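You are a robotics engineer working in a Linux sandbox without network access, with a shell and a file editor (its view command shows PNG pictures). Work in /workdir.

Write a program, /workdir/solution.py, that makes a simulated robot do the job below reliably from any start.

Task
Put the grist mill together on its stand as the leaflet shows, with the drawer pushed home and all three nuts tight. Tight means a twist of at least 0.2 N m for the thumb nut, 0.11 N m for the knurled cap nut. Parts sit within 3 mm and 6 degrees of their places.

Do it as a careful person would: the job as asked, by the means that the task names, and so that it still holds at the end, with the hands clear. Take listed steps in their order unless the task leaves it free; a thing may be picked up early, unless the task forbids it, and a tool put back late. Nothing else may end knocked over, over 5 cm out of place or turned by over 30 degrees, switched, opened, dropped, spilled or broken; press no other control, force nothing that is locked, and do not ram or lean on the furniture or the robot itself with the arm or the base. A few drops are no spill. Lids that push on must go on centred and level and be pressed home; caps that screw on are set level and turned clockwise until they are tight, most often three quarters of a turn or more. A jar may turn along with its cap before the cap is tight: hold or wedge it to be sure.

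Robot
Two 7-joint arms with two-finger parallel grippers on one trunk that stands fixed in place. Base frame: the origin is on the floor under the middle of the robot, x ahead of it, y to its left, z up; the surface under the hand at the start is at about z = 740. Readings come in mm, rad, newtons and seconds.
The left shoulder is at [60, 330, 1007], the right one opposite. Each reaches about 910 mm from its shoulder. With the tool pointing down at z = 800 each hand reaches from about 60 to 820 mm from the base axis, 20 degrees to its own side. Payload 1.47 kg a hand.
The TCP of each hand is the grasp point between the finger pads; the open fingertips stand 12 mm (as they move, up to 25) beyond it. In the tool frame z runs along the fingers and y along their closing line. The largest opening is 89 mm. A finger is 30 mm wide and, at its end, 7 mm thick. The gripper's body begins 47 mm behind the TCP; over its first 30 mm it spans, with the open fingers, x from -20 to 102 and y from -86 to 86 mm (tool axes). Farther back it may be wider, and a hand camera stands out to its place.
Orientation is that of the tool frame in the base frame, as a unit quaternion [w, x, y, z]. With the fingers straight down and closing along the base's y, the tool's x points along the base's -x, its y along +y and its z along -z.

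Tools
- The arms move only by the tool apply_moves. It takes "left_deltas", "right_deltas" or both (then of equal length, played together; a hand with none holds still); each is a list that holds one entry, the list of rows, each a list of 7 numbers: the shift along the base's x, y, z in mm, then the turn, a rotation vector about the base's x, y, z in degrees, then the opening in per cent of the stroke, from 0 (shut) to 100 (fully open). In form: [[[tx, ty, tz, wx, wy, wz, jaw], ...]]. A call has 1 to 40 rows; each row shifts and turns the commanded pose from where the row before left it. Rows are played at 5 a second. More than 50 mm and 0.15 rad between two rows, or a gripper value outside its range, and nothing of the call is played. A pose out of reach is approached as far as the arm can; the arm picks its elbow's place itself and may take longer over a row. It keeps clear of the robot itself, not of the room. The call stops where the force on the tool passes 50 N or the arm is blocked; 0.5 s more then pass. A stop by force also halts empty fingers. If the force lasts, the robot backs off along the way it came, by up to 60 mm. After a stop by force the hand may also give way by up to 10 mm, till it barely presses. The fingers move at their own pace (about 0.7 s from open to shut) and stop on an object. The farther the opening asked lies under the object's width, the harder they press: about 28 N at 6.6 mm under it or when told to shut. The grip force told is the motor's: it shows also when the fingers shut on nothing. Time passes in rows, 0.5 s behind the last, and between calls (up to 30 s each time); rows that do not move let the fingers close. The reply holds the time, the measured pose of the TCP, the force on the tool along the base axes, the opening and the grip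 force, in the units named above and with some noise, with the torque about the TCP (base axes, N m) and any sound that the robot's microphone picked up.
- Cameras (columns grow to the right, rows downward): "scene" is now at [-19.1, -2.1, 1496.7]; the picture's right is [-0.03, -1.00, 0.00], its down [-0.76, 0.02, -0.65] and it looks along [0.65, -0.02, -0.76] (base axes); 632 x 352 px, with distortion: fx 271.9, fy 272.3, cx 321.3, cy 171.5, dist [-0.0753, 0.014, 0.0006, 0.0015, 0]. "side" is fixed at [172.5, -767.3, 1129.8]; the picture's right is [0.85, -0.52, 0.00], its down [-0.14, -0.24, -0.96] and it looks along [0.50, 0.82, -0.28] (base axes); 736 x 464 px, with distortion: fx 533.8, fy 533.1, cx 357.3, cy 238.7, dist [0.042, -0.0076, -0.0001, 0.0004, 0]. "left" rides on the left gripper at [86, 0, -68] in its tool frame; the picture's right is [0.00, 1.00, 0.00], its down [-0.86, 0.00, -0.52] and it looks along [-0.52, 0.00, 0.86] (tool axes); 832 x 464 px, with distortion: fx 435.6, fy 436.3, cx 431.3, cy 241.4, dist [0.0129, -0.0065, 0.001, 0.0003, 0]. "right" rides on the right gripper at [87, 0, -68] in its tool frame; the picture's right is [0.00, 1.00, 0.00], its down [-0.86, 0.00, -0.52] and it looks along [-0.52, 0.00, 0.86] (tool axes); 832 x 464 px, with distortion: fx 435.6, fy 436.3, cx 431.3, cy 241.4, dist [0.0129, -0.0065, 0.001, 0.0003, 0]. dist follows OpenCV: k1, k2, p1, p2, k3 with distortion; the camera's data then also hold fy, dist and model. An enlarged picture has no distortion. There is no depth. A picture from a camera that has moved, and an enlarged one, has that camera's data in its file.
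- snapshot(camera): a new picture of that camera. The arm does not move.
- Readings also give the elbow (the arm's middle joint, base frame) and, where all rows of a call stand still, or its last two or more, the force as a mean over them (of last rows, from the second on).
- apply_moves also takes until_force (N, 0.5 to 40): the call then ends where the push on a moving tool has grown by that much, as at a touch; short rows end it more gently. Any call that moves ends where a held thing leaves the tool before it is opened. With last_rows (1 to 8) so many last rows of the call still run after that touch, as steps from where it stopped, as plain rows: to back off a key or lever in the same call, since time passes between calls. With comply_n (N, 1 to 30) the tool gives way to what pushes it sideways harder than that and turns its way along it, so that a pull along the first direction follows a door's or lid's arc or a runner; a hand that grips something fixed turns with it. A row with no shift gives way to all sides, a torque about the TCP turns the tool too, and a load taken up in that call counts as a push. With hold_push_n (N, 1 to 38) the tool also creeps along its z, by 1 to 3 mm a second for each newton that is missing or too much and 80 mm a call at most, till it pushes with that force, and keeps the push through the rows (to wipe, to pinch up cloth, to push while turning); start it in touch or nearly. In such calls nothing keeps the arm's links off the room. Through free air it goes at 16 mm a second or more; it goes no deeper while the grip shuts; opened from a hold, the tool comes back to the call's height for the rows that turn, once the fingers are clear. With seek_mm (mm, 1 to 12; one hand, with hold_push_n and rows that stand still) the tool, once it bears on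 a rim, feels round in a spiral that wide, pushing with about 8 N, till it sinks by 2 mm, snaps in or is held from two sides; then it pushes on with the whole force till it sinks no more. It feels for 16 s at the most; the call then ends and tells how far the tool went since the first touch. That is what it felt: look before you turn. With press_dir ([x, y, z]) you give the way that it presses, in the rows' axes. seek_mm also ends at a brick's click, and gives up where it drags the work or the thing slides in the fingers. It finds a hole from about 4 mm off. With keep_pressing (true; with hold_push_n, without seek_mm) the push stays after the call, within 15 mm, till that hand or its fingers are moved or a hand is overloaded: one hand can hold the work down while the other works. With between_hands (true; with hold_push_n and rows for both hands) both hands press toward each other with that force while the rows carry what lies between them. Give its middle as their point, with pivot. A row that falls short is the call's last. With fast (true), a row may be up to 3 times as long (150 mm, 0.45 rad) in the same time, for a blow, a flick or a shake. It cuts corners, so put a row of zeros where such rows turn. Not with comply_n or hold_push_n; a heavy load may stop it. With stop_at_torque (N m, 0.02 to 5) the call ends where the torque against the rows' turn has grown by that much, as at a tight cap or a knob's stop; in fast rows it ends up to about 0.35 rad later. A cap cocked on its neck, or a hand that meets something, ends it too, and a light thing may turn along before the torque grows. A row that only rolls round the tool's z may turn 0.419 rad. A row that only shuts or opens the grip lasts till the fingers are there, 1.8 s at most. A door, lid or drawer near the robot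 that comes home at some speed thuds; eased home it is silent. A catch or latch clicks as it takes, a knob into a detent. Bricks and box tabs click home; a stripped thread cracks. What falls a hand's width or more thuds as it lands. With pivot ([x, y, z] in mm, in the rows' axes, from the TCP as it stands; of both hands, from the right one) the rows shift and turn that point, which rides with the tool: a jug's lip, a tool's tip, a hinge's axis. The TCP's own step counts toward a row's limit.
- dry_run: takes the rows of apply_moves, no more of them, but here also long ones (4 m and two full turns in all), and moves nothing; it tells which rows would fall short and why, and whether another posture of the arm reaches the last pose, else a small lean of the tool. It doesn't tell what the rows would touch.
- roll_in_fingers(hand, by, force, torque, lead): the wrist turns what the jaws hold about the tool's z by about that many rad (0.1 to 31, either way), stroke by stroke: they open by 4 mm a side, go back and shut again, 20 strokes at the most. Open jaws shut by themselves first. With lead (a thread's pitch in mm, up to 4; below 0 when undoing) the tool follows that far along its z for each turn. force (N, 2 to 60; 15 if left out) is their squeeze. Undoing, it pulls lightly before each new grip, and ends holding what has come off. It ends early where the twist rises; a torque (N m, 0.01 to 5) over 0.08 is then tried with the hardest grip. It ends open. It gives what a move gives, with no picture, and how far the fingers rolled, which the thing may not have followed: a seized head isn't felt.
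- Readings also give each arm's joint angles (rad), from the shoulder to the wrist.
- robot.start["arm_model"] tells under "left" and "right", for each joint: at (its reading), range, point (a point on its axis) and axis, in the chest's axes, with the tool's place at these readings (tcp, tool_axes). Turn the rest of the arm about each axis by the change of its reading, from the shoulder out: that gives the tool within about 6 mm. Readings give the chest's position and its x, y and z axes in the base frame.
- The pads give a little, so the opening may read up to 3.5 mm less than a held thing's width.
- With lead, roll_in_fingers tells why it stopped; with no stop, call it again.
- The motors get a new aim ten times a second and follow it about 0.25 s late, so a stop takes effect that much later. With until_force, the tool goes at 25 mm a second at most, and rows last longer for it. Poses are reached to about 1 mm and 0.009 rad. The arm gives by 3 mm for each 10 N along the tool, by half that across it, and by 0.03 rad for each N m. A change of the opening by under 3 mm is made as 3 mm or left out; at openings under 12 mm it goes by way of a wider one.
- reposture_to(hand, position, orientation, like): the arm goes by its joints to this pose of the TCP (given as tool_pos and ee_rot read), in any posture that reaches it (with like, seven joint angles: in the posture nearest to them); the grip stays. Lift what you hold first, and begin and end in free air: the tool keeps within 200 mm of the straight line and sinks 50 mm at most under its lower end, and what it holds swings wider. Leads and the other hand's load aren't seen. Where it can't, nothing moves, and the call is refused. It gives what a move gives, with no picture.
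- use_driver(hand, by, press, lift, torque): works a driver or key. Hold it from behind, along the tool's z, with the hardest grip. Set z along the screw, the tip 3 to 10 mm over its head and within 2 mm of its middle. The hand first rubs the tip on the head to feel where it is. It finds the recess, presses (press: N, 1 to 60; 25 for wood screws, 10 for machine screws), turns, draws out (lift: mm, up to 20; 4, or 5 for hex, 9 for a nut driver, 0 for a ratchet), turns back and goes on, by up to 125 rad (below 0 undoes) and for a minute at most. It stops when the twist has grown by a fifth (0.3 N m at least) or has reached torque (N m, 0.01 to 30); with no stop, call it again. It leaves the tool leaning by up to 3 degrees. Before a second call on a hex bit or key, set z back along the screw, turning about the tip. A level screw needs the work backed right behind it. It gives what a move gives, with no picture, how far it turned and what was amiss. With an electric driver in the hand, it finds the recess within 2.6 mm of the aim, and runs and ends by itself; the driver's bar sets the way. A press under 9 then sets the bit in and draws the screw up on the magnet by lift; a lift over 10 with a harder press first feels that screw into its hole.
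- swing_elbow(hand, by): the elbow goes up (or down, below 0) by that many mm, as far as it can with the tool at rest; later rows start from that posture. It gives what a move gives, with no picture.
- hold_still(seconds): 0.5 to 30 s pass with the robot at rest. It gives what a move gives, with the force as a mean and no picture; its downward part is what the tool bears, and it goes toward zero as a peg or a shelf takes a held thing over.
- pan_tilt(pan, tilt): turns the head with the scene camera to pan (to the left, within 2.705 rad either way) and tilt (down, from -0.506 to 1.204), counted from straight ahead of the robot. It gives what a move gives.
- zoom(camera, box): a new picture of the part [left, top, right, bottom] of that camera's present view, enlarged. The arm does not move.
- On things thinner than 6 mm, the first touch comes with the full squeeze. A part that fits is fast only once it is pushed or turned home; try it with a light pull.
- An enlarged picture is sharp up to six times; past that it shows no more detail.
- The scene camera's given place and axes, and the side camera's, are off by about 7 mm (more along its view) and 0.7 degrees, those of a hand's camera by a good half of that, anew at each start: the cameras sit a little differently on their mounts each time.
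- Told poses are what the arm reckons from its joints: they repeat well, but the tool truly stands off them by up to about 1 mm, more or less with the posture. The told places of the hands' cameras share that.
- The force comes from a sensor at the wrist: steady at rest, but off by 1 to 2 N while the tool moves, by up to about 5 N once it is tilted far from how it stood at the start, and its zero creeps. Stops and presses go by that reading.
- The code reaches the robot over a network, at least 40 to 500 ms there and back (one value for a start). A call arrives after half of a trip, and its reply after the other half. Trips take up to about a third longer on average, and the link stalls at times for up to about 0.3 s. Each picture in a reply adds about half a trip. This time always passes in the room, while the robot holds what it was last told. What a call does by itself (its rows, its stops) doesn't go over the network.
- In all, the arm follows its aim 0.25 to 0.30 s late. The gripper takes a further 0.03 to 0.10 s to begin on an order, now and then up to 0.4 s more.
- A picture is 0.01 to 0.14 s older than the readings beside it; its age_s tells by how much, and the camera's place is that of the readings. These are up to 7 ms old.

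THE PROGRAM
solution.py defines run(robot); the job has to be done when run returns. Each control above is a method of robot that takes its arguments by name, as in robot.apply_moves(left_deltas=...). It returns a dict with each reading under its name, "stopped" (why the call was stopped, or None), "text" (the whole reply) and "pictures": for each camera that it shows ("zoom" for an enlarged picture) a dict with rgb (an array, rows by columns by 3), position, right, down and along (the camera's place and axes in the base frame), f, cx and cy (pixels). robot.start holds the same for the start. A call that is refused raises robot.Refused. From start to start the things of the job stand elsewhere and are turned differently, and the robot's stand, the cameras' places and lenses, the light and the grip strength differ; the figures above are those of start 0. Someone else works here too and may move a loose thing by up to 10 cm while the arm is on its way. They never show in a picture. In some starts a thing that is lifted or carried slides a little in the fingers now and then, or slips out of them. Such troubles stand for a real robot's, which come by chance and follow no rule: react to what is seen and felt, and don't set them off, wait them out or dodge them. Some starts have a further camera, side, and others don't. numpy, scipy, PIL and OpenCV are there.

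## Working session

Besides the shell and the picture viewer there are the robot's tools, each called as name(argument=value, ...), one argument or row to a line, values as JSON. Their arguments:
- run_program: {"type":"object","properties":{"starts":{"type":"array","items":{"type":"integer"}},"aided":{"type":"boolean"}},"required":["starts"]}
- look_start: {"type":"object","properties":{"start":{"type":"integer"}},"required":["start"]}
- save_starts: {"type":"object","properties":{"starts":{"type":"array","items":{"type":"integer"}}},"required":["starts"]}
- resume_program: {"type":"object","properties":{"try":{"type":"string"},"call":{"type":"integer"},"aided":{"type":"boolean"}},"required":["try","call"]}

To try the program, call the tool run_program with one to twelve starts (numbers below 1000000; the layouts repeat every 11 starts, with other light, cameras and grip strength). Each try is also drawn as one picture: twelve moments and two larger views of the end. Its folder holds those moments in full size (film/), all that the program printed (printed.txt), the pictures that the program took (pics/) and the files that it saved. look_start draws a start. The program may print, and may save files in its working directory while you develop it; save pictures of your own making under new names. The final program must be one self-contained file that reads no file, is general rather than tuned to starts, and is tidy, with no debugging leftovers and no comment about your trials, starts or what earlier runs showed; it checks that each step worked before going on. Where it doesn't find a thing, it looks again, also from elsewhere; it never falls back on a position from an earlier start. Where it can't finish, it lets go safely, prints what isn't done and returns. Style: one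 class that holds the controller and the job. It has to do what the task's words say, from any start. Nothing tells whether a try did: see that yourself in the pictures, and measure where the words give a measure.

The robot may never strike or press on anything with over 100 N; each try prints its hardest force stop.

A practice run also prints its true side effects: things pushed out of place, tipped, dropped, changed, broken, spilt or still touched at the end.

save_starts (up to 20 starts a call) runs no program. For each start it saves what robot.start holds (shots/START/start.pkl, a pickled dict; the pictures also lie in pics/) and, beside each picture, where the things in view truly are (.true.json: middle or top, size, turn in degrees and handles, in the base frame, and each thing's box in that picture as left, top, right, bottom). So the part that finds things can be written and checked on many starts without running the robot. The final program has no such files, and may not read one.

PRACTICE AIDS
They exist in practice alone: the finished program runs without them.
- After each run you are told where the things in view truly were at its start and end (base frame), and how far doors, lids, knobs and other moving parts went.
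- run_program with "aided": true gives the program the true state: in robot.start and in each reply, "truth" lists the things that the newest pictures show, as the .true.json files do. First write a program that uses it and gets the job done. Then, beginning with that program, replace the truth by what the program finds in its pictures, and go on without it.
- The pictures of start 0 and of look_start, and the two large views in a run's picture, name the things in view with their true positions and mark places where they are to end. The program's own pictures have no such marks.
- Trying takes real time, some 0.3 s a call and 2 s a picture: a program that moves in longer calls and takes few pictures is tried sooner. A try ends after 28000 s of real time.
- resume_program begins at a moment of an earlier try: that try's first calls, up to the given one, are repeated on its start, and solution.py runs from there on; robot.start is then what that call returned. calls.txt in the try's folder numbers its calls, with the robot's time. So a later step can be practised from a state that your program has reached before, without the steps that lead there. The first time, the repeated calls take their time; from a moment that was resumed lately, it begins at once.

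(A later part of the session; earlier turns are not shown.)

```bash
cd /workdir; ls; ls src dev; wc -l src/*.py dev/*.py; cat dev/build.sh
```

```text
dev
pics
runs
shots
solution.py
src
start0
v
dev:
base.py
base2.py
build.sh
cal0.pkl
det.py
dry.py
exp1.py
exp2.py
exp3.py
exp4.py
exp5.py
exp6.py
exp7.py
geo.py
kin.py
layout0.pk
layout1.pk
layout10.pk
layout2.pk
layout3.pk
layout4.pk
layout5.pk
layout6.pk
layout7.pk
layout8.pk
lib.py
m1.py
m2.py
mont.py
ortho.py
state.py
state.sh
tools.py
vis.py
wrap.py

src:
a_geo.py
b_solids.py
c_models.py
d_vision.py
e_plan.py
f_find.py
g_mill.py
h_job.py
z_run.py
   132 src/a_geo.py
   116 src/b_solids.py
   154 src/c_models.py
   161 src/d_vision.py
   128 src/e_plan.py
   123 src/f_find.py
   289 src/g_mill.py
   430 src/h_job.py
     4 src/z_run.py
    61 dev/base.py
    33 dev/base2.py
    10 dev/det.py
    54 dev/dry.py
    10 dev/exp1.py
   110 dev/exp2.py
     7 dev/exp3.py
    11 dev/exp4.py
     9 dev/exp5.py
    50 dev/exp6.py
    14 dev/exp7.py
   118 dev/geo.py
    25 dev/kin.py
    37 dev/lib.py
    21 dev/m1.py
    46 dev/m2.py
    17 dev/mont.py
    18 dev/ortho.py
     3 dev/state.py
    82 dev/tools.py
   182 dev/vis.py
    57 dev/wrap.py
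  2512 total
#!/bin/bash
cd /workdir; cat src/[a-y]_*.py "$@" > ${OUT:-solution.py}
```

```bash
cd /workdir; cat src/a_geo.py src/b_solids.py
```

```text
import contextlib
import functools
import itertools
import math
from types import SimpleNamespace as Record

import cv2
import numpy as np
from scipy.optimize import milp
from scipy.spatial.transform import Rotation

SIDES = {"left": 1, "right": -1}
OTHER = {"left": "right", "right": "left"}


# ---------------------------------------------------------------- poses (4 x 4, mm, degrees)

def shift(x=0.0, y=0.0, z=0.0):
    pose = np.eye(4)
    pose[:3, 3] = x, y, z
    return pose


def spin(vector):
    pose = np.eye(4)
    pose[:3, :3] = cv2.Rodrigues(np.radians(np.array(vector, float)))[0]
    return pose


def turn(yaw):
    return spin([0, 0, yaw])


def upright(x, y, z, yaw=0.0):
    return shift(x, y, z) @ turn(yaw)


def inverse(pose):
    return np.linalg.inv(pose)


def carry(pose, points):
    return np.asarray(points, float) @ pose[:3, :3].T + pose[:3, 3]


def yaw_of(pose):
    return math.degrees(math.atan2(pose[1, 0], pose[0, 0]))


def wrap(angle, period=360.0):
    return (angle + period / 2) % period - period / 2


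def rotation_between(a, b):
    return Rotation.from_matrix(b[:3, :3] @ a[:3, :3].T).as_rotvec(degrees=True)


def rolled_as(pose, other):
    """The pose, rolled about its own z to lie nearest to the other."""
    return pose @ turn(yaw_of(inverse(pose) @ other))


def hand_down(yaw=0.0, lean=0.0):
    """Fingers down, the camera looking along yaw; a positive lean lowers the camera."""
    return turn(yaw) @ spin([0, 180 - lean, 0])


# ---------------------------------------------------------------- arm kinematics

WRIST_REACH = 722


def wrist_of(tools):
    return tools[:, :3, 3] - 247 * tools[:, :3, 2]


def arm_from(model, start):
    chest = np.array(start["chest axes"], float).T
    origin = np.array(start["chest position"], float)
    points, axes = np.array(model["point"]) @ chest.T + origin, np.array(model["axis"]) @ chest.T
    axes /= np.linalg.norm(axes, axis=1)[:, None]
    tool = shift(*(chest @ model["tcp"] + origin))
    tool[:3, :3] = Rotation.from_matrix(chest @ np.array(model["tool_axes"]).T).as_matrix()
    twists = np.zeros((7, 4, 4))
    twists[:, :3, :3], twists[:, :3, 3] = np.cross(np.eye(3), axes[:, None]), np.cross(points, axes)
    return Record(at=np.array(model["at"]), range=np.array(model["range"]), tool=tool, points=points, axes=axes, twists=twists)


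def forward(arm, joints):
    """Tool poses, joint points and joint axes for rows of joint angles."""
    angles = (np.atleast_2d(joints) - arm.at)[..., None, None]
    frames = np.eye(4) + np.sin(angles) * arm.twists + (1 - np.cos(angles)) * (arm.twists @ arm.twists)
    for k in range(1, 7):
        frames[:, k] = frames[:, k - 1] @ frames[:, k]
    points, axes = (np.einsum("njab,jb->nja", frames[..., :3, :3], vectors) for vectors in (arm.points, arm.axes))
    return frames[:, 6] @ arm.tool, points + frames[..., :3, 3], axes


def solve(arm, poses, seeds, rounds=25):
    """Joint angles near the seeds for each pose, and whether they reach it. The wrist roll is left unbounded."""
    joints, reached = np.array(seeds, float), np.zeros(len(poses), bool)
    active = np.flatnonzero(np.linalg.norm(wrist_of(poses) - arm.points[0], axis=1) < WRIST_REACH)
    for _ in range(rounds):
        if not len(active):
            break
        goals, (tools, points, axes) = poses[active], forward(arm, joints[active])
        twist = Rotation.from_matrix(goals[:, :3, :3] @ tools[:, :3, :3].transpose(0, 2, 1)).as_rotvec()
        error = np.hstack([(goals[:, :3, 3] - tools[:, :3, 3]) / 300, twist])
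        reached[active] = np.abs(error).max(1) < 1e-3
        jacobian = np.concatenate([np.cross(axes, tools[:, None, :3, 3] - points) / 300, axes], 2)
        gram = jacobian.transpose(0, 2, 1) @ jacobian + 1e-3 * np.eye(6)
        step = (jacobian @ np.linalg.solve(gram, error[..., None]))[..., 0]
        joints[active] += step * np.minimum(1, 0.4 / (np.abs(step).max(1, keepdims=True) + 1e-9))
        joints[:, :6] = np.clip(joints[:, :6], arm.range[:6, 0] + 0.1, arm.range[:6, 1] - 0.1)
        active = active[~reached[active]]
    return joints, reached


def postures(arm, poses, swivel=0.0):
    """Elbow-up joint angles for each pose, and whether they reach it."""
    poses = np.asarray(poses).reshape(-1, 4, 4)
    wrists = wrist_of(poses) - arm.points[0]
    rest = forward(arm, [0, 0, 0, 2, 0, 1.2, 0])[1][0, 4] - arm.points[0]
    bearing = np.arctan2(wrists[:, 1], wrists[:, 0]) - math.atan2(rest[1], rest[0])
    seeds = np.tile([0, 0.1, swivel, 2, 0, 1.0, 0], (len(poses), 1))
    seeds[:, 0] = np.radians(wrap(np.degrees(bearing))) * arm.axes[0, 2] - swivel * np.sign(arm.axes[0, 2] * arm.axes[2, 2])
    tools, _, axes = forward(arm, seeds)
    across = np.cross(tools[:, :3, 1], poses[:, :3, 1])
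    seeds[:, 6] = np.arctan2((across * axes[:, 6]).sum(1), (tools[:, :3, 1] * poses[:, :3, 1]).sum(1))
    joints, reached = solve(arm, poses, seeds)
    joints[:, 6] = wrap(joints[:, 6], 2 * math.pi)
    return joints, reached


# ---------------------------------------------------------------- solids and outlines

def block(x0, x1, y0, y1, z0, z1):
    return Record(pose=shift((x0 + x1) / 2, (y0 + y1) / 2, (z0 + z1) / 2), radii=None,
                  half=np.abs([x1 - x0, y1 - y0, z1 - z0]) / 2)


def tube(z0, z1, outer, inner=0.0, x=0.0, y=0.0):
    """An upright tube; outer and inner are radii, or pairs of radii (foot, top)."""
    radii = np.array([np.broadcast_to(outer, 2), np.broadcast_to(inner, 2)], float)
    return Record(pose=shift(x, y, (z0 + z1) / 2), radii=radii,
                  half=np.array([radii.max(), radii.max(), (z1 - z0) / 2]))


def moved(pose, solids):
    return [Record(pose=pose @ s.pose, radii=s.radii, half=s.half) for s in solids]


def solids_of(parts):
    return [solid for part in parts for solid in moved(part.pose, part.kind.solids)]


def symmetries(kind):
    """The turns about its axis that leave a part as it is."""
    return np.array([turn(angle) for angle in range(0, 360, kind.period or 15)])


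def distance(solids, points):
    """Signed distance from each point to the nearest solid."""
    nearest = np.full(points.shape[:-1], 1e3)
    for solid in solids:
        x, y, z = np.moveaxis((points - solid.pose[:3, 3]) @ solid.pose[:3, :3], -1, 0)
        if solid.radii is None:
            excess = [np.abs(x) - solid.half[0], np.abs(y) - solid.half[1]]
        else:
            radius, share = np.hypot(x, y), np.clip(z / solid.half[2] / 2 + 0.5, 0, 1)
            outer, inner = (low + (high - low) * share for low, high in solid.radii)
            excess = [np.maximum(radius - outer, np.where(inner > 0, inner - radius, -1e3))]
        excess = np.array(excess + [np.abs(z) - solid.half[2]])
        nearest = np.minimum(nearest, np.sqrt((np.maximum(excess, 0) ** 2).sum(0)) + np.minimum(excess.max(0), 0))
    return nearest


def skin(solids, spacing):
    """Points all over the solids' surfaces."""
    points = []
    for solid in solids:
        ticks = [np.linspace(-half, half, math.ceil(2 * half / spacing) + 1) for half in solid.half]
        if solid.radii is None:
            grid = np.stack(np.meshgrid(*ticks), -1).reshape(-1, 3)
            local = grid[(np.abs(grid) > solid.half - 1e-6).any(1)]
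        else:
            local = np.vstack([circle(radius, z, count=max(12, 3 * len(ticks[0])))[:, :3]
                               for radius, z in zip(np.linspace(*solid.radii[0], len(ticks[2])), ticks[2])])
        points.append(carry(solid.pose, local))
    return np.vstack(points)


def extent(kind, pose):
    """The middle of a model and its radius about that."""
    points = carry(pose, skin(kind.solids, 12))
    middle = (points.max(0) + points.min(0)) / 2
    return middle, np.linalg.norm(points - middle, axis=1).max()


def circle(radius, z, x=0.0, y=0.0, count=36, arc=(0, 360)):
    """Edge samples, each a point and its tangent."""
    angle = np.radians(arc[0] + (np.arange(count) + 0.5) * (arc[1] - arc[0]) / count)
    cos, sin, zero = np.cos(angle), np.sin(angle), 0 * angle
    return np.stack([x + radius * cos, y + radius * sin, z + zero, -sin, cos, zero], 1)


def lines(corners, count=12, closed=False):
    corners = np.array(corners, float)
    ends = np.roll(corners, -1, 0) if closed else corners[1:]
    share = np.linspace(0.1, 0.9, count)[:, None]
    return np.vstack([np.hstack([a + share * (b - a), np.tile((b - a) / np.linalg.norm(b - a), (count, 1))])
                      for a, b in zip(corners, ends)])


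def placed(pose, samples):
    return np.hstack([carry(pose, samples[:, :3]), samples[:, 3:] @ pose[:3, :3].T])


def oblong(x0, x1, y0, y1, z, count=16):
    return lines([(x0, y0, z), (x1, y0, z), (x1, y1, z), (x0, y1, z)], count, True)


def hexagon(flats, z, phase=0.0):
    angle = np.radians(phase + 60 * np.arange(6))
    radius = flats / math.sqrt(3)
    return np.stack([radius * np.cos(angle), radius * np.sin(angle), z + 0 * angle], 1)


def hex_prism(flats, z0, z1):
    return np.vstack([lines(ends, 10) for ends in zip(hexagon(flats, z0), hexagon(flats, z1))]
                     + [lines(hexagon(flats, z1), 3, True)])


def shape(solids, edges, rods=(), **traits):
    """A model: solids to hide and to touch, edge samples, and rods (radius, z0, z1, x, y) that show silhouettes."""
    return Record(solids=list(solids), edges=np.vstack(edges), rods=[(*rod, 0, 0)[:5] for rod in rods], **traits)


def outline(model, eye):
    """The model's edge samples and the silhouettes of its rods, for an eye given in the model's frame."""
    samples = [model.edges]
    for radius, z0, z1, x, y in model.rods:
        bearing = math.atan2(eye[1] - y, eye[0] - x)
        spread = math.acos(radius / max(radius, math.hypot(eye[0] - x, eye[1] - y)))
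        for angle in (bearing - spread, bearing + spread) if spread else ():
            foot = x + radius * math.cos(angle), y + radius * math.sin(angle)
            samples.append(lines([(*foot, z0), (*foot, z1)], int(5 + (z1 - z0) / 5)))
    return np.vstack(samples)
```

```bash
cd /workdir; cat src/c_models.py
```

```text
# ---------------------------------------------------------------- the parts, each with its origin under its axis

def grips(width, floor, height, yaws=(0,), places=((0, 0),)):
    """Ways to pinch a part: the fingertips stay above floor and bear on it at about the given height."""
    return [Record(width=width, floor=floor, point=(x, y, height), yaw=yaw) for x, y in places for yaw in yaws]


BOTH = (1, -1)
WARM, COOL = 1, -1
STUD = 66.0
HEX_YAWS = (0, 15, 30, 45)
ALL_YAWS = range(0, 180, 15)

STAND = shape(
    [block(-54, 54, -82, 82, -8, 0), block(-68, 54, -81, 81, -58, -52), tube(0, 8, 12, 8.2)]
    + [block(-52, 52, s * 43.4, s * 79.5, -52, -8) for s in BOTH] + [tube(0, 112, 4, 0, 0, s * STUD) for s in BOTH],
    [oblong(-54, 54, -82, 82, 0, 24), circle(11.4, 8), circle(9.1, 8)]
    + [circle(5.35, 0, 19.5 * x, 19.5 * y, 14) for x, y in ((1, 0), (-1, 0), (0, 1), (0, -1))]
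    + [circle(2.9, 113, 0, s * STUD, 10) for s in BOTH],
    [(3.95, 3, 99, 0, s * STUD) for s in BOTH], tint=WARM, period=360)

KNOB = shift(-47.5, 0, 22) @ spin([0, -90, 0])
DRAWER = shape(
    [block(-47.5, 47.5, s * 39.3, s * 42.2, 0, 39.6) for s in BOTH]
    + [block(s * 44.5, s * 47.5, -42, 42, 0, 39.6) for s in BOTH] + [block(-47, 47, -42, 42, 0, 3)]
    + moved(KNOB, [tube(0, 9, 5), tube(9, 19, 8.7)]),
    [oblong(-47.5, 47.5, -42.2, 42.2, 39.6), oblong(-44.3, 44.5, -39.3, 39.3, 39.6), oblong(-47.5, 47.5, -42.2, 42.2, 0),
     placed(KNOB, np.vstack([circle(8.3, 19.3, count=48), circle(8.9, 9)] + [lines([(0, s * 8.9, 9), (0, s * 8.9, 18)]) for s in BOTH]))],
    tint=WARM, period=360, grips=grips(3, 20, 30, (0, 180), [(-25, 40.7), (-25, -40.7)]))

SIEVE = shape(
    [tube(0, 10.5, 28, 25.5), tube(0, 2.6, 28, 12.65)],
    [circle(28, 10.5), circle(25.5, 10.5), circle(12.65, 2.6), circle(12.65, 0), circle(28, 0)], [(28, 0, 10.5)],
    tint=COOL, period=0, grips=grips(56, 1.3, 6))

BUSH = shape(
    [tube(8, 15.3, 10.95, 6.2), tube(0, 8, 7.85, 6.2), tube(14.8, 16, 10.35, (6.2, 7.3))],
    [circle(10.95, 15.3), circle(7.3, 16), circle(6.1, 14.8), circle(10.95, 8), circle(7.85, 0.5)],
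    [(10.95, 8, 15), (7.85, 1, 8)], tint=WARM, period=0, grips=grips(21.9, 9.3, 12.3))

SPINDLE = shape(
    [tube(0, 15, 6), tube(15, 19, 10), tube(19, 67, 7.2), tube(67, 117, 6), tube(117, 126.4, 4.1), tube(126.4, 136, 3)],
    [circle(10, 19), circle(10, 15), circle(5.7, 116.6, count=18), circle(2, 136, count=8),
     hex_prism(14, 19, 67), hex_prism(8, 117, 126.4)], [(6, 1, 15), (6, 67, 116), (3, 127, 135)],
    tint=COOL, period=60, grips=grips(12, 70, 88, HEX_YAWS))

CONE = shape(
    [tube(0, 7, 18.6, 7), tube(7, 22, (18.6, 11.8), 7)],
    [lines(hexagon(14.45, 22), 10, True), circle(11.8, 22), circle(18.8, 6), circle(18.8, 0)], [(18.9, 0, 6)],
    tint=COOL, period=60, grips=grips(37.6, 1.0, 4, HEX_YAWS))

WORM = shape(
    [tube(0, 24, 10.5, 7), tube(1, 16, 13.5, 7)],
    [lines(hexagon(14.45, 23.8), 10, True), circle(10.5, 23.8), circle(13.9, 16.5)],
    tint=COOL, period=60, grips=grips(27.8, 2, 12, HEX_YAWS))

HOUSING = shape(
    [tube(0, 35.9, 33.3, 28.7), tube(19, 23, 33, 22.9)] + [block(s * 31, s * 79.6, -12, 12, 0, 7) for s in BOTH],
    [circle(radius, 35.9, count=22, arc=(start + 13, start + 167)) for radius in (33.3, 28.7) for start in (90, 270)]
    + [circle(22.9, 23), circle(33.3, 0)] + [circle(4.2, 7, s * STUD, 0, 16) for s in BOTH]
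    + [lines([(s * 33, 12, z), (s * 79.6, 12, z), (s * 79.6, -12, z), (s * 33, -12, z)]) for s in BOTH for z in (0, 7)],
    [(33.3, 8, 26)], tint=WARM, period=180, grips=grips(66.6, 9, 20, ALL_YAWS))

RING = shape(
    [tube(0, 22, 28.45, (19, 24.9))] + [block(-5.4, 5.4, s * 27, s * 33, 5.9, 12.2) for s in BOTH],
    [circle(28.45, 22), circle(24.9, 22), circle(28.45, 0)]
    + [lines([(-5.4, s * 28, z), (-5.4, s * 33, z), (5.4, s * 33, z), (5.4, s * 28, z)], 6)
       for s in BOTH for z in (5.9, 12.2)],
    [(28.45, 0, 22)], tint=COOL, period=180, grips=grips(56.9, 13.3, 17.5, ALL_YAWS))

HOPPER = shape(
    [tube(0, 10, 32, 29.15), tube(10, 36, (32, 49), (29.15, 47.4)), tube(36, 47, 49, 47.4)],
    [circle(49, 47, count=48), circle(47.4, 47, count=48), circle(32, 0), circle(29.15, 0), circle(49, 36)],
    [(49, 36, 47), (32, 0, 10)], tint=COOL, period=0, grips=grips(4, 38, 42.5, (0, 180), [(0, 47)]))

SLEEVE = shape(
    [tube(0, 83.6, 8, 4.5)], [circle(8, 83.1, count=24), circle(4.5, 82.6, count=24), circle(8, 0, count=24)],
    [(8, 0, 83)], tint=0, period=0, grips=grips(16, 62, 73))

BAR = shape(
    [block(-80, 80, -14, 14, 0, 7.7)],
    [oblong(-79.9, 79.9, -13.9, 13.9, z) for z in (0, 7.7)] + [circle(8.4, 7.7, count=24)]
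    + [circle(4.5, 7.7, s * STUD, 0, 16) for s in BOTH],
    tint=WARM, period=180, grips=grips(28, 0.5, 4))

NUT = shape(
    [tube(4, 13, 13, 4.1), tube(0, 4, 9.9, 4.1)],
    [circle(12.8, 13), circle(4.1, 13, count=24), circle(13.3, 3.9), circle(9.9, 0)], [(13.35, 4, 12), (9.9, 0, 4)],
    tint=WARM, period=0, grips=grips(26.6, 3, 8))

CRANK = shape(
    [tube(0, 9, 11, 4), block(8, 76.6, -7, 7, 1.5, 7), tube(7, 23, (7, 10), 0, 70), tube(23, 37, 11.3, 0, 70)],
    [circle(11, 9), circle(11, 0), lines(hexagon(8.3, 9, 30), 6, True), circle(11.35, 32.1, 70)]
    + [lines([(9, 7, z), (76.6, 7, z), (76.6, -7, z), (9, -7, z)], 14) for z in (1.5, 7)],
    [(11, 0, 9), (11.35, 23, 32, 70, 0)], tint=COOL, period=360, grips=grips(14, 1.0, 4.2, (0, 180), [(31, 0)]))

CAP = shape(
    [tube(3.6, 13.7, 10.6), tube(0, 3.6, 7.85)],
    [circle(10.4, 13.7), circle(11, 3.6), circle(7.85, 0)], [(11, 3.6, 12.7), (7.85, 0, 3.6)],
    tint=WARM, period=0, grips=grips(22, 3, 8))

TABLE = 740.0
STAND_HEIGHT = 58.0

# The room as it lies round the stand: the side wall, the leaning leaflet and the next bench's things.
WALL = 560.0
FURNITURE = ([block(135 + 12 * step, 330, 95, WALL, -58, -28 + 30 * step) for step in range(7)]
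             + [block(-170, 150, -900, -487, -58, 0), block(150, 400, -900, -590, -58, 170),
                block(400, 450, -900, WALL, -58, 190), block(-12, 12, -103, 103, -58, -52)])
DRAWER_LANE = block(-188, -54, -68, 68, -58, 0)

# The rack that the long parts come on, and their places on it.
RACK_SLOTS = [(BAR, upright(0, 0, 16)), (SLEEVE, upright(-60, 56, 8)), (SLEEVE, upright(-10, 56, 8)),
              (SPINDLE, upright(50, 56, 8, 90))]
RACK = shape(
    [block(-90, 90, -28, 82.6, 0, 8), tube(8, 23, 14, 0, 50, 56)] + [block(x - 3, x + 3, -19, 19, 8, 16) for x in (-40, 40)],
    [oblong(-90, 90, -28, 82.6, 8, 48)] + [placed(slot, kind.edges) for kind, slot in RACK_SLOTS[:3]], tint=0, period=360)


def layer(height):
    return block(0, 1300, -1000, 900, TABLE, TABLE + height)


def step(name, kind, seat, free, stop=0.0, press=3.0, pitch=0.0, torque=0.0):
    """A part's seat on the stand, and the heights over it at which the part comes free and at which the hand stops.

    The hand presses so much farther to feel the seat. A nut rests at the stop until it is screwed down.
    """
    return Record(name=name, kind=kind, seat=seat, free=free, stop=stop, press=press, pitch=pitch, torque=torque)


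CRANK_YAW = -30
LEAFLET = [
    step("drawer", DRAWER, upright(-4, 0, -52), 45),
    step("sieve ring", SIEVE, upright(0, 0, 0), 8),
    step("lower bush", BUSH, upright(0, 0, 0), 11, stop=2.5, press=5),
    step("spindle", SPINDLE, upright(0, 0, 1), 15),
    step("cone burr", CONE, upright(0, 0, 20), 117),
    step("feed worm", WORM, upright(0, 0, 42), 95),
    step("burr housing", HOUSING, upright(0, 0, 0, 90), 137),
    step("ring burr", RING, upright(0, 0, 23, 90), 113),
    step("hopper", HOPPER, upright(0, 0, 36), 101),
    step("left sleeve", SLEEVE, upright(0, STUD, 8), 105, stop=16, press=0),
    step("right sleeve", SLEEVE, upright(0, -STUD, 8), 105, stop=16, press=0),
    step("bridge bar", BAR, upright(0, 0, 92, 90), 45),
    step("left thumb nut", NUT, upright(0, STUD, 100), 13, stop=7.5, pitch=1.25, torque=0.33),
    step("right thumb nut", NUT, upright(0, -STUD, 100), 13, stop=7.5, pitch=1.25, torque=0.33),
    step("upper bush", BUSH, upright(0, 0, 92), 45),
    step("crank", CRANK, upright(0, 0, 118, CRANK_YAW), 19),
    step("cap nut", CAP, upright(0, 0, 127), 10, stop=6.3, pitch=1.0, torque=0.2),
]
ROTOR = (SPINDLE, CONE, WORM, CRANK)
```

```bash
cd /workdir; cat src/d_vision.py src/e_plan.py
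```

```text
# ---------------------------------------------------------------- fitting models to pictures

def view_of(picture):
    """A picture without distortion, with its camera's pose and lens."""
    camera = shift(*picture["position"])
    camera[:3, :3] = Rotation.from_matrix(np.stack([picture[k] for k in ("right", "down", "along")], 1)).as_matrix()
    lens = np.array([[picture["f"], 0, picture["cx"]], [0, picture.get("fy", picture["f"]), picture["cy"]], [0, 0, 1]])
    rgb = np.ascontiguousarray(picture["rgb"])
    if "dist" in picture:
        rgb = cv2.undistort(rgb, lens, np.array(picture["dist"], float))
    image = np.log(cv2.GaussianBlur(rgb.astype(np.float32), (0, 0), 0.9) + 25)
    return Record(rgb=rgb, image=image, lens=lens, camera=camera, screens=[], slopes={})


def project(view, points, camera=None):
    local = carry(inverse(view.camera if camera is None else camera), points) @ view.lens.T
    return local[..., :2] / np.maximum(local[..., 2:], 1.0)


def magnification(view, point):
    """Pixels per mm at a point."""
    return view.lens[0, 0] / max(30.0, (point - view.camera[:3, 3]) @ view.camera[:3, 2])


def on_plane(view, pixel, point, normal):
    """Where a pixel's ray meets the plane through a point."""
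    ray = view.camera[:3, :3] @ np.linalg.solve(view.lens, [*pixel, 1.0])
    return view.camera[:3, 3] + ray * ((point - view.camera[:3, 3]) @ normal) / (ray @ normal)


def sample(image, pixels):
    flat = pixels.reshape(-1, 2).astype(np.float32)
    padded = np.resize(flat, (-(-len(flat) // 1000) * 1000, 2)).reshape(-1, 1000, 2)
    values = cv2.remap(image, padded, None, cv2.INTER_LINEAR, borderMode=cv2.BORDER_REPLICATE)
    return values.reshape(-1, image.shape[2])[:len(flat)].reshape(*pixels.shape[:-1], -1)


def hidden(solids, points, eye):
    """Which points the solids hide from the eye."""
    rays = eye - points
    length = np.linalg.norm(rays, axis=1, keepdims=True)
    rays, blocked = rays / length, np.zeros(len(points), bool)
    for solid in solids:
        start, heading = (points - solid.pose[:3, 3]) @ solid.pose[:3, :3], rays @ solid.pose[:3, :3] + 1e-9
        crossings = np.stack([(side * solid.half - start) / heading for side in BOTH])
        enter = np.maximum(crossings.min(0).max(1), 0.8)
        leave = np.minimum(crossings.max(0).min(1), length[:, 0] - 30)
        near = np.flatnonzero((leave > enter) & ~blocked)
        steps = enter[near, None] + (leave - enter)[near, None] * np.linspace(0, 1, 24) ** 1.5
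        blocked[near] = (distance([solid], points[near, None] + rays[near, None] * steps[..., None]) < -0.25).any(1)
    return blocked


def visible_edges(view, model, pose):
    """Place in the model's frame, pixel and image normal of each edge sample that the view shows."""
    eye = view.camera[:3, 3]
    samples = outline(model, carry(inverse(pose), eye))
    points = carry(pose, samples[:, :3])
    pixels = project(view, points)
    tangent = project(view, carry(pose, samples[:, :3] + 0.1 * samples[:, 3:])) - pixels
    normals = tangent[:, ::-1] * [1, -1] / (np.linalg.norm(tangent, axis=1, keepdims=True) + 1e-9)
    shown = ((pixels > 6) & (pixels < np.array(view.image.shape[1::-1]) - 7)).all(1)
    shown[shown] = ~hidden(moved(pose, model.solids) + view.screens, points[shown], eye)
    return samples[shown, :3], pixels[shown], normals[shown]


def slopes(view, blur):
    """Each pixel's edge direction as a doubled angle, of length about one on any clear edge."""
    blur = 0.7 * 1.4 ** max(0, round(math.log(blur / 0.7, 1.4)))
    if blur not in view.slopes:
        smooth = cv2.GaussianBlur(view.image, (0, 0), blur)
        gx, gy = (cv2.Sobel(smooth, -1, dx, 1 - dx) * (blur + 0.7) / 4 for dx in (1, 0))
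        xx, xy, yy = (gx * gx).sum(2), (gx * gy).sum(2), (gy * gy).sum(2)
        view.slopes[blur] = np.stack([xx - yy, 2 * xy], 2) / (xx + yy + 0.15 ** 2)[..., None]
    return view.slopes[blur]


def doubled(normals):
    return np.stack([normals[:, 0] ** 2 - normals[:, 1] ** 2, 2 * normals[:, 0] * normals[:, 1]], 1)


def search(view, model, poses, reach, normal=(0, 0, 1)):
    """The pose, slid by up to reach (mm) across the normal, whose edges agree best with the picture."""
    best = Record(pose=poses[0], score=-1.0)
    for pose in poses:
        points, pixels, normals = visible_edges(view, model, pose)
        if len(points) < 12:
            continue
        middle = carry(pose, points.mean(0))
        stride = max(1.0, reach * magnification(view, middle) / 10)
        count = math.ceil(reach * magnification(view, middle) / stride)
        grid = np.stack(np.meshgrid(*[np.arange(-count, count + 1) * stride] * 2), -1).reshape(-1, 2)
        scores = np.einsum("gpk,pk->g", sample(slopes(view, 0.6 * stride), pixels + grid[:, None]), doubled(normals))
        if scores.max() / len(points) > best.score:
            goal = on_plane(view, project(view, middle) + grid[scores.argmax()], middle, np.array(normal))
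            best = Record(pose=shift(*(goal - middle)) @ pose, score=scores.max() / len(points))
    return best.pose


def nearest_edges(view, pixels, normals, reach):
    """Offset and weight of the likeliest edge within reach (pixels) of each sample."""
    offsets = np.arange(-math.ceil(reach) - 1, math.ceil(reach) + 1.1, 0.5)
    along = normals[:, ::-1] * [1, -1]
    centres = pixels[:, None] + offsets[:, None] * normals[:, None]
    change = sum(sample(view.image, centres + (step * along + normals)[:, None])
                 - sample(view.image, centres + (step * along - normals)[:, None]) for step in (-2, 0, 2))
    strength = np.linalg.norm(change, axis=-1) / 3
    before, middle, after = strength[:, :-2], strength[:, 1:-1], strength[:, 2:]
    peaks = np.where((middle >= before) & (middle > after), middle, 0)
    best = (np.sqrt(peaks) * np.exp(-(offsets[1:-1] / reach) ** 2)).argmax(1)
    rows = np.arange(len(pixels))
    a, b, c = before[rows, best], middle[rows, best], after[rows, best]
    found = offsets[1:-1][best] + 0.25 * np.clip((a - c) / np.minimum(a - 2 * b + c, -1e-6), -1, 1)
    return found, np.clip((peaks[rows, best] - 0.03) / 0.09, 0, 1)


def least_squares(residuals, start, weights, scale, prior):
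    """Robust Gauss-Newton; prior holds each unknown's spread about zero."""
    values, prior = np.array(start, float), np.maximum(prior, 1e-4)
    for _ in range(4):
        now = residuals(values)
        jacobian = np.stack([(residuals(values + 0.01 * unit) - now) / 0.01 for unit in np.eye(len(values))], 1)
        trust = weights / (1 + (now / scale) ** 2) ** 2
        normal = jacobian.T @ (jacobian * trust[:, None]) + np.diag(prior ** -2.0)
        values -= np.linalg.solve(normal, jacobian.T @ (trust * now) + values * prior ** -2.0)
    return values


def nudge(values):
    return shift(*values[:3]) @ spin(values[3:])


def misfit(view, match, pose, camera=None):
    """How far (mm) each matched edge sample lies beside its edge."""
    return ((project(view, carry(pose, match.points), camera) - match.pixels) * match.normals).sum(1) / match.scale


def refine(view, model, pose, spread, frame=None, reaches=(1.5, 1.0, 0.6, 0.4)):
    """Lay the model on the picture's edges, moving it about a frame by about the spread (three mm, three degrees).

    Returns the pose, the share of its edges that the picture bears out, and the matched samples.
    """
    frame = pose if frame is None else frame
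    inner, values = inverse(frame) @ pose, np.zeros(6)
    for reach in reaches:
        points, pixels, normals = visible_edges(view, model, pose)
        if len(points) < 12:
            return Record(pose=pose, score=0.0, points=points)
        scale = magnification(view, carry(pose, points.mean(0)))
        span = max(2.0, reach * scale)
        offsets, weights = nearest_edges(view, pixels, normals, span)
        match = Record(points=points, pixels=pixels + offsets[:, None] * normals, normals=normals, scale=scale,
                       weights=weights * 20 / len(points) / (0.08 + 0.15 / scale) ** 2)
        values = least_squares(lambda v: misfit(view, match, frame @ nudge(v) @ inner), values,
                               match.weights, span / scale / 2, spread)
        pose = frame @ nudge(values) @ inner
    match.pose, match.values = pose, values
    match.score = float(np.mean(weights * np.exp(-(misfit(view, match, pose) / (0.25 + 0.7 / scale)) ** 2)))
    return match


# ---------------------------------------------------------------- the hand's shape and the room it needs

FULL_OPENING = 89.0
CAMERA_IN_TOOL = shift(86.5, 0, -67.5) @ spin([0, -31.15, 0]) @ turn(90)
MARGINS = (0, 2, 4, 7, 11, 16, 24)
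MAP_CORNER, MAP_SIZE = np.array([100, -950]), (1100, 1750)
LINK_RADIUS = 55
LOW = 60


def fingertip(width):
    """How far the fingertips stand beyond the TCP."""
    return math.sqrt(55 ** 2 - (width / 2 - 8.5) ** 2) - 29.6


def fingers(width, tip):
    half = width / 2
    return [block(-15, 15, s * half, s * (half + thick), tip - back, tip - front)
            for s in BOTH for thick, front, back in ((7, 0, 10), (13, 10, 40))]


def hand_body(width):
    tip, half = fingertip(width), width / 2
    links = [block(-across, across, s * inner, s * outer, tip - back, tip - front) for s in BOTH
             for across, inner, outer, front, back in ((15, half + 4, half + 24, 37, 72), (8, half + 20, half + 40, 48, 85),
                                                       (8, 45, half + 50, 58, 105))]
    return links + [block(-23, 30, -52, 52, -80, -47), block(-37, 37, -52, 52, -150, -80), tube(-260, -150, 42),
                    block(-56, -32, -17, 17, -120, -83), block(82, 112, -14, 14, -98, -66),
                    block(36, 62, -7, 7, -128, -102), block(62, 90, -7, 7, -112, -86)]


@functools.lru_cache(maxsize=None)
def hand_points(width, shut_to):
    """Points on the hand; the fourth column is 0 for those that may come close to what lies under them."""
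    return np.vstack([np.insert(skin(fingers(width, fingertip(shut_to)), 6), 3, 0, 1),
                      np.insert(skin(hand_body(width), 11), 3, 1, 1)])


def grip_pose(grip, lean):
    """The tool in the part's frame, with the middle of the pads' lowest stretch on the grip's point."""
    sin, cos = math.sin(math.radians(abs(lean))), math.cos(math.radians(lean))
    rise = grip.point[2] - grip.floor
    across = min(30, rise / max(sin, 1e-9)) / 2
    on_pad = shift(np.sign(lean) * (15 - across), 0, fingertip(grip.width) - (rise - across * sin) / cos)
    return shift(*grip.point) @ hand_down(grip.yaw, lean) @ inverse(on_pad)


def viewpoint(point, yaw, lean, reach):
    """The tool pose from which its camera looks at a point from that far away."""
    pose = hand_down(yaw, lean)
    return shift(*(point - carry(pose @ CAMERA_IN_TOOL, [0, 0, reach]))) @ pose


def terrain(solids, wall):
    """Maps of the solids' height over the table, widened by each margin; the tall solids; and the wall's y."""
    heights = np.zeros(MAP_SIZE, np.uint8)
    skins = [(skin([solid], 5 if solid.radii is not None else 1e3), solid) for solid in solids]
    for points, solid in sorted(skins, key=lambda pair: pair[0][:, 2].max()):
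        top = int(np.clip(points[:, 2].max() - TABLE + 0.3, 0, 255))
        corners = np.round((points[:, :2] - MAP_CORNER)[:, ::-1]).astype(np.int32)
        if solid.radii is not None and solid.radii[1].min() > 20 and solid.pose[2, 2] > 0.99:
            outer, inner = solid.radii[0].max(), solid.radii[1].min()
            centre = np.round((solid.pose[:2, 3] - MAP_CORNER)[::-1]).astype(int)
            cv2.circle(heights, tuple(map(int, centre)), round((outer + inner) / 2), top, round(outer - inner))
        else:
            cv2.fillConvexPoly(heights, cv2.convexHull(corners), top)
    maps = [heights]
    for growth in np.diff(MARGINS):
        maps.append(cv2.dilate(maps[-1], cv2.getStructuringElement(cv2.MORPH_ELLIPSE, (2 * growth + 1,) * 2)))
    return Record(maps=maps, tall=[solid for points, solid in skins if points[:, 2].max() > TABLE + LOW], wall=wall)


def map_cells(points):
    x, y = (np.clip(points[..., k] - MAP_CORNER[k] + 0.5, 0, MAP_SIZE[k] - 1).astype(int) for k in (0, 1))
    return x * MAP_SIZE[1] + y


def hand_clearance(room, tools, points):
    """For each tool pose, the widest margin that its points keep from the terrain and the wall; -1 if they touch."""
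    world = points[:, :3] @ tools[:, :3, :3].transpose(0, 2, 1) + tools[:, None, :3, 3]
    cells, height, beside = map_cells(world), world[..., 2] - TABLE, room.wall - 8 - world[..., 1].max(1)
    clearance = np.full(len(tools), -1)
    for margin, heights in zip(MARGINS, room.maps):
        clearance[(height - margin * points[:, 3] > heights.ravel()[cells]).all(1) & (beside > margin)] = margin
    return clearance


def arm_clearance(room, arm, joints):
    """For each row of joint angles, how far the elbow, forearm and wrist stay from the terrain and the wall."""
    _, points, axes = forward(arm, joints)
    elbow, wrist = points[:, 3], points[:, 5]
    links = [(elbow, 55 * axes[:, 3]), (wrist, 42 * axes[:, 5])]
    links += [(elbow + share * (wrist - elbow), 30 * axes[:, 3]) for share in (0.3, 0.55, 0.8)]
    centres = np.stack([point + side * across for side in (-1, 0, 1) for point, across in links], 1)
    gaps = np.minimum.reduce([distance(room.tall, centres), centres[..., 2] - TABLE - LOW, room.wall - centres[..., 1]])
    return gaps.min(1) - LINK_RADIUS


def posture_cost(joints):
    """How near the arm is to being stretched out or to the end of its wrist roll."""
    roll = np.abs(joints[:, 6])
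    return 10 * np.maximum(0.8 - joints[:, 3], 0) + 4 * np.maximum(roll - 2.6, 0) + np.where(roll > 2.96, np.inf, 0)


def clearance_cost(clearance):
    return np.where(clearance < 2, np.inf, np.interp(clearance, (2, 4, 7, 11, 16), (9, 4, 1.5, 0.4, 0)))


def stances(room, arm, tools, points, lift):
    """What it costs to take each of some tool poses, by room and reach, and the posture that far above it."""
    flat = tools.reshape(-1, 4, 4)
    least = clearance_cost(hand_clearance(room, flat, points))
    costs, joints = np.full(len(flat), np.inf), np.zeros((len(flat), 7))
    for swivel in (0, 0.5, -0.5, 1.0, -1.0):
        trial = np.flatnonzero(least + abs(swivel) + 0.5 < costs)
        if not len(trial):
            break
        high, reached = postures(arm, shift(z=lift) @ flat[trial], swivel)
        low, also = solve(arm, flat[trial], high, 12)
        trial, high, low = (values[reached & also] for values in (trial, high, low))
        if len(trial):
            gap = arm_clearance(room, arm, np.vstack([high, low])).reshape(2, -1).min(0)
            total = least[trial] + np.maximum(posture_cost(high), posture_cost(low)) + abs(swivel) + clearance_cost((gap - 8) / 2)
            better = total < costs[trial]
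            costs[trial[better]], joints[trial[better]] = total[better], high[better]
    return costs.reshape(tools.shape[:-2]), joints.reshape(*tools.shape[:-2], 7)
```

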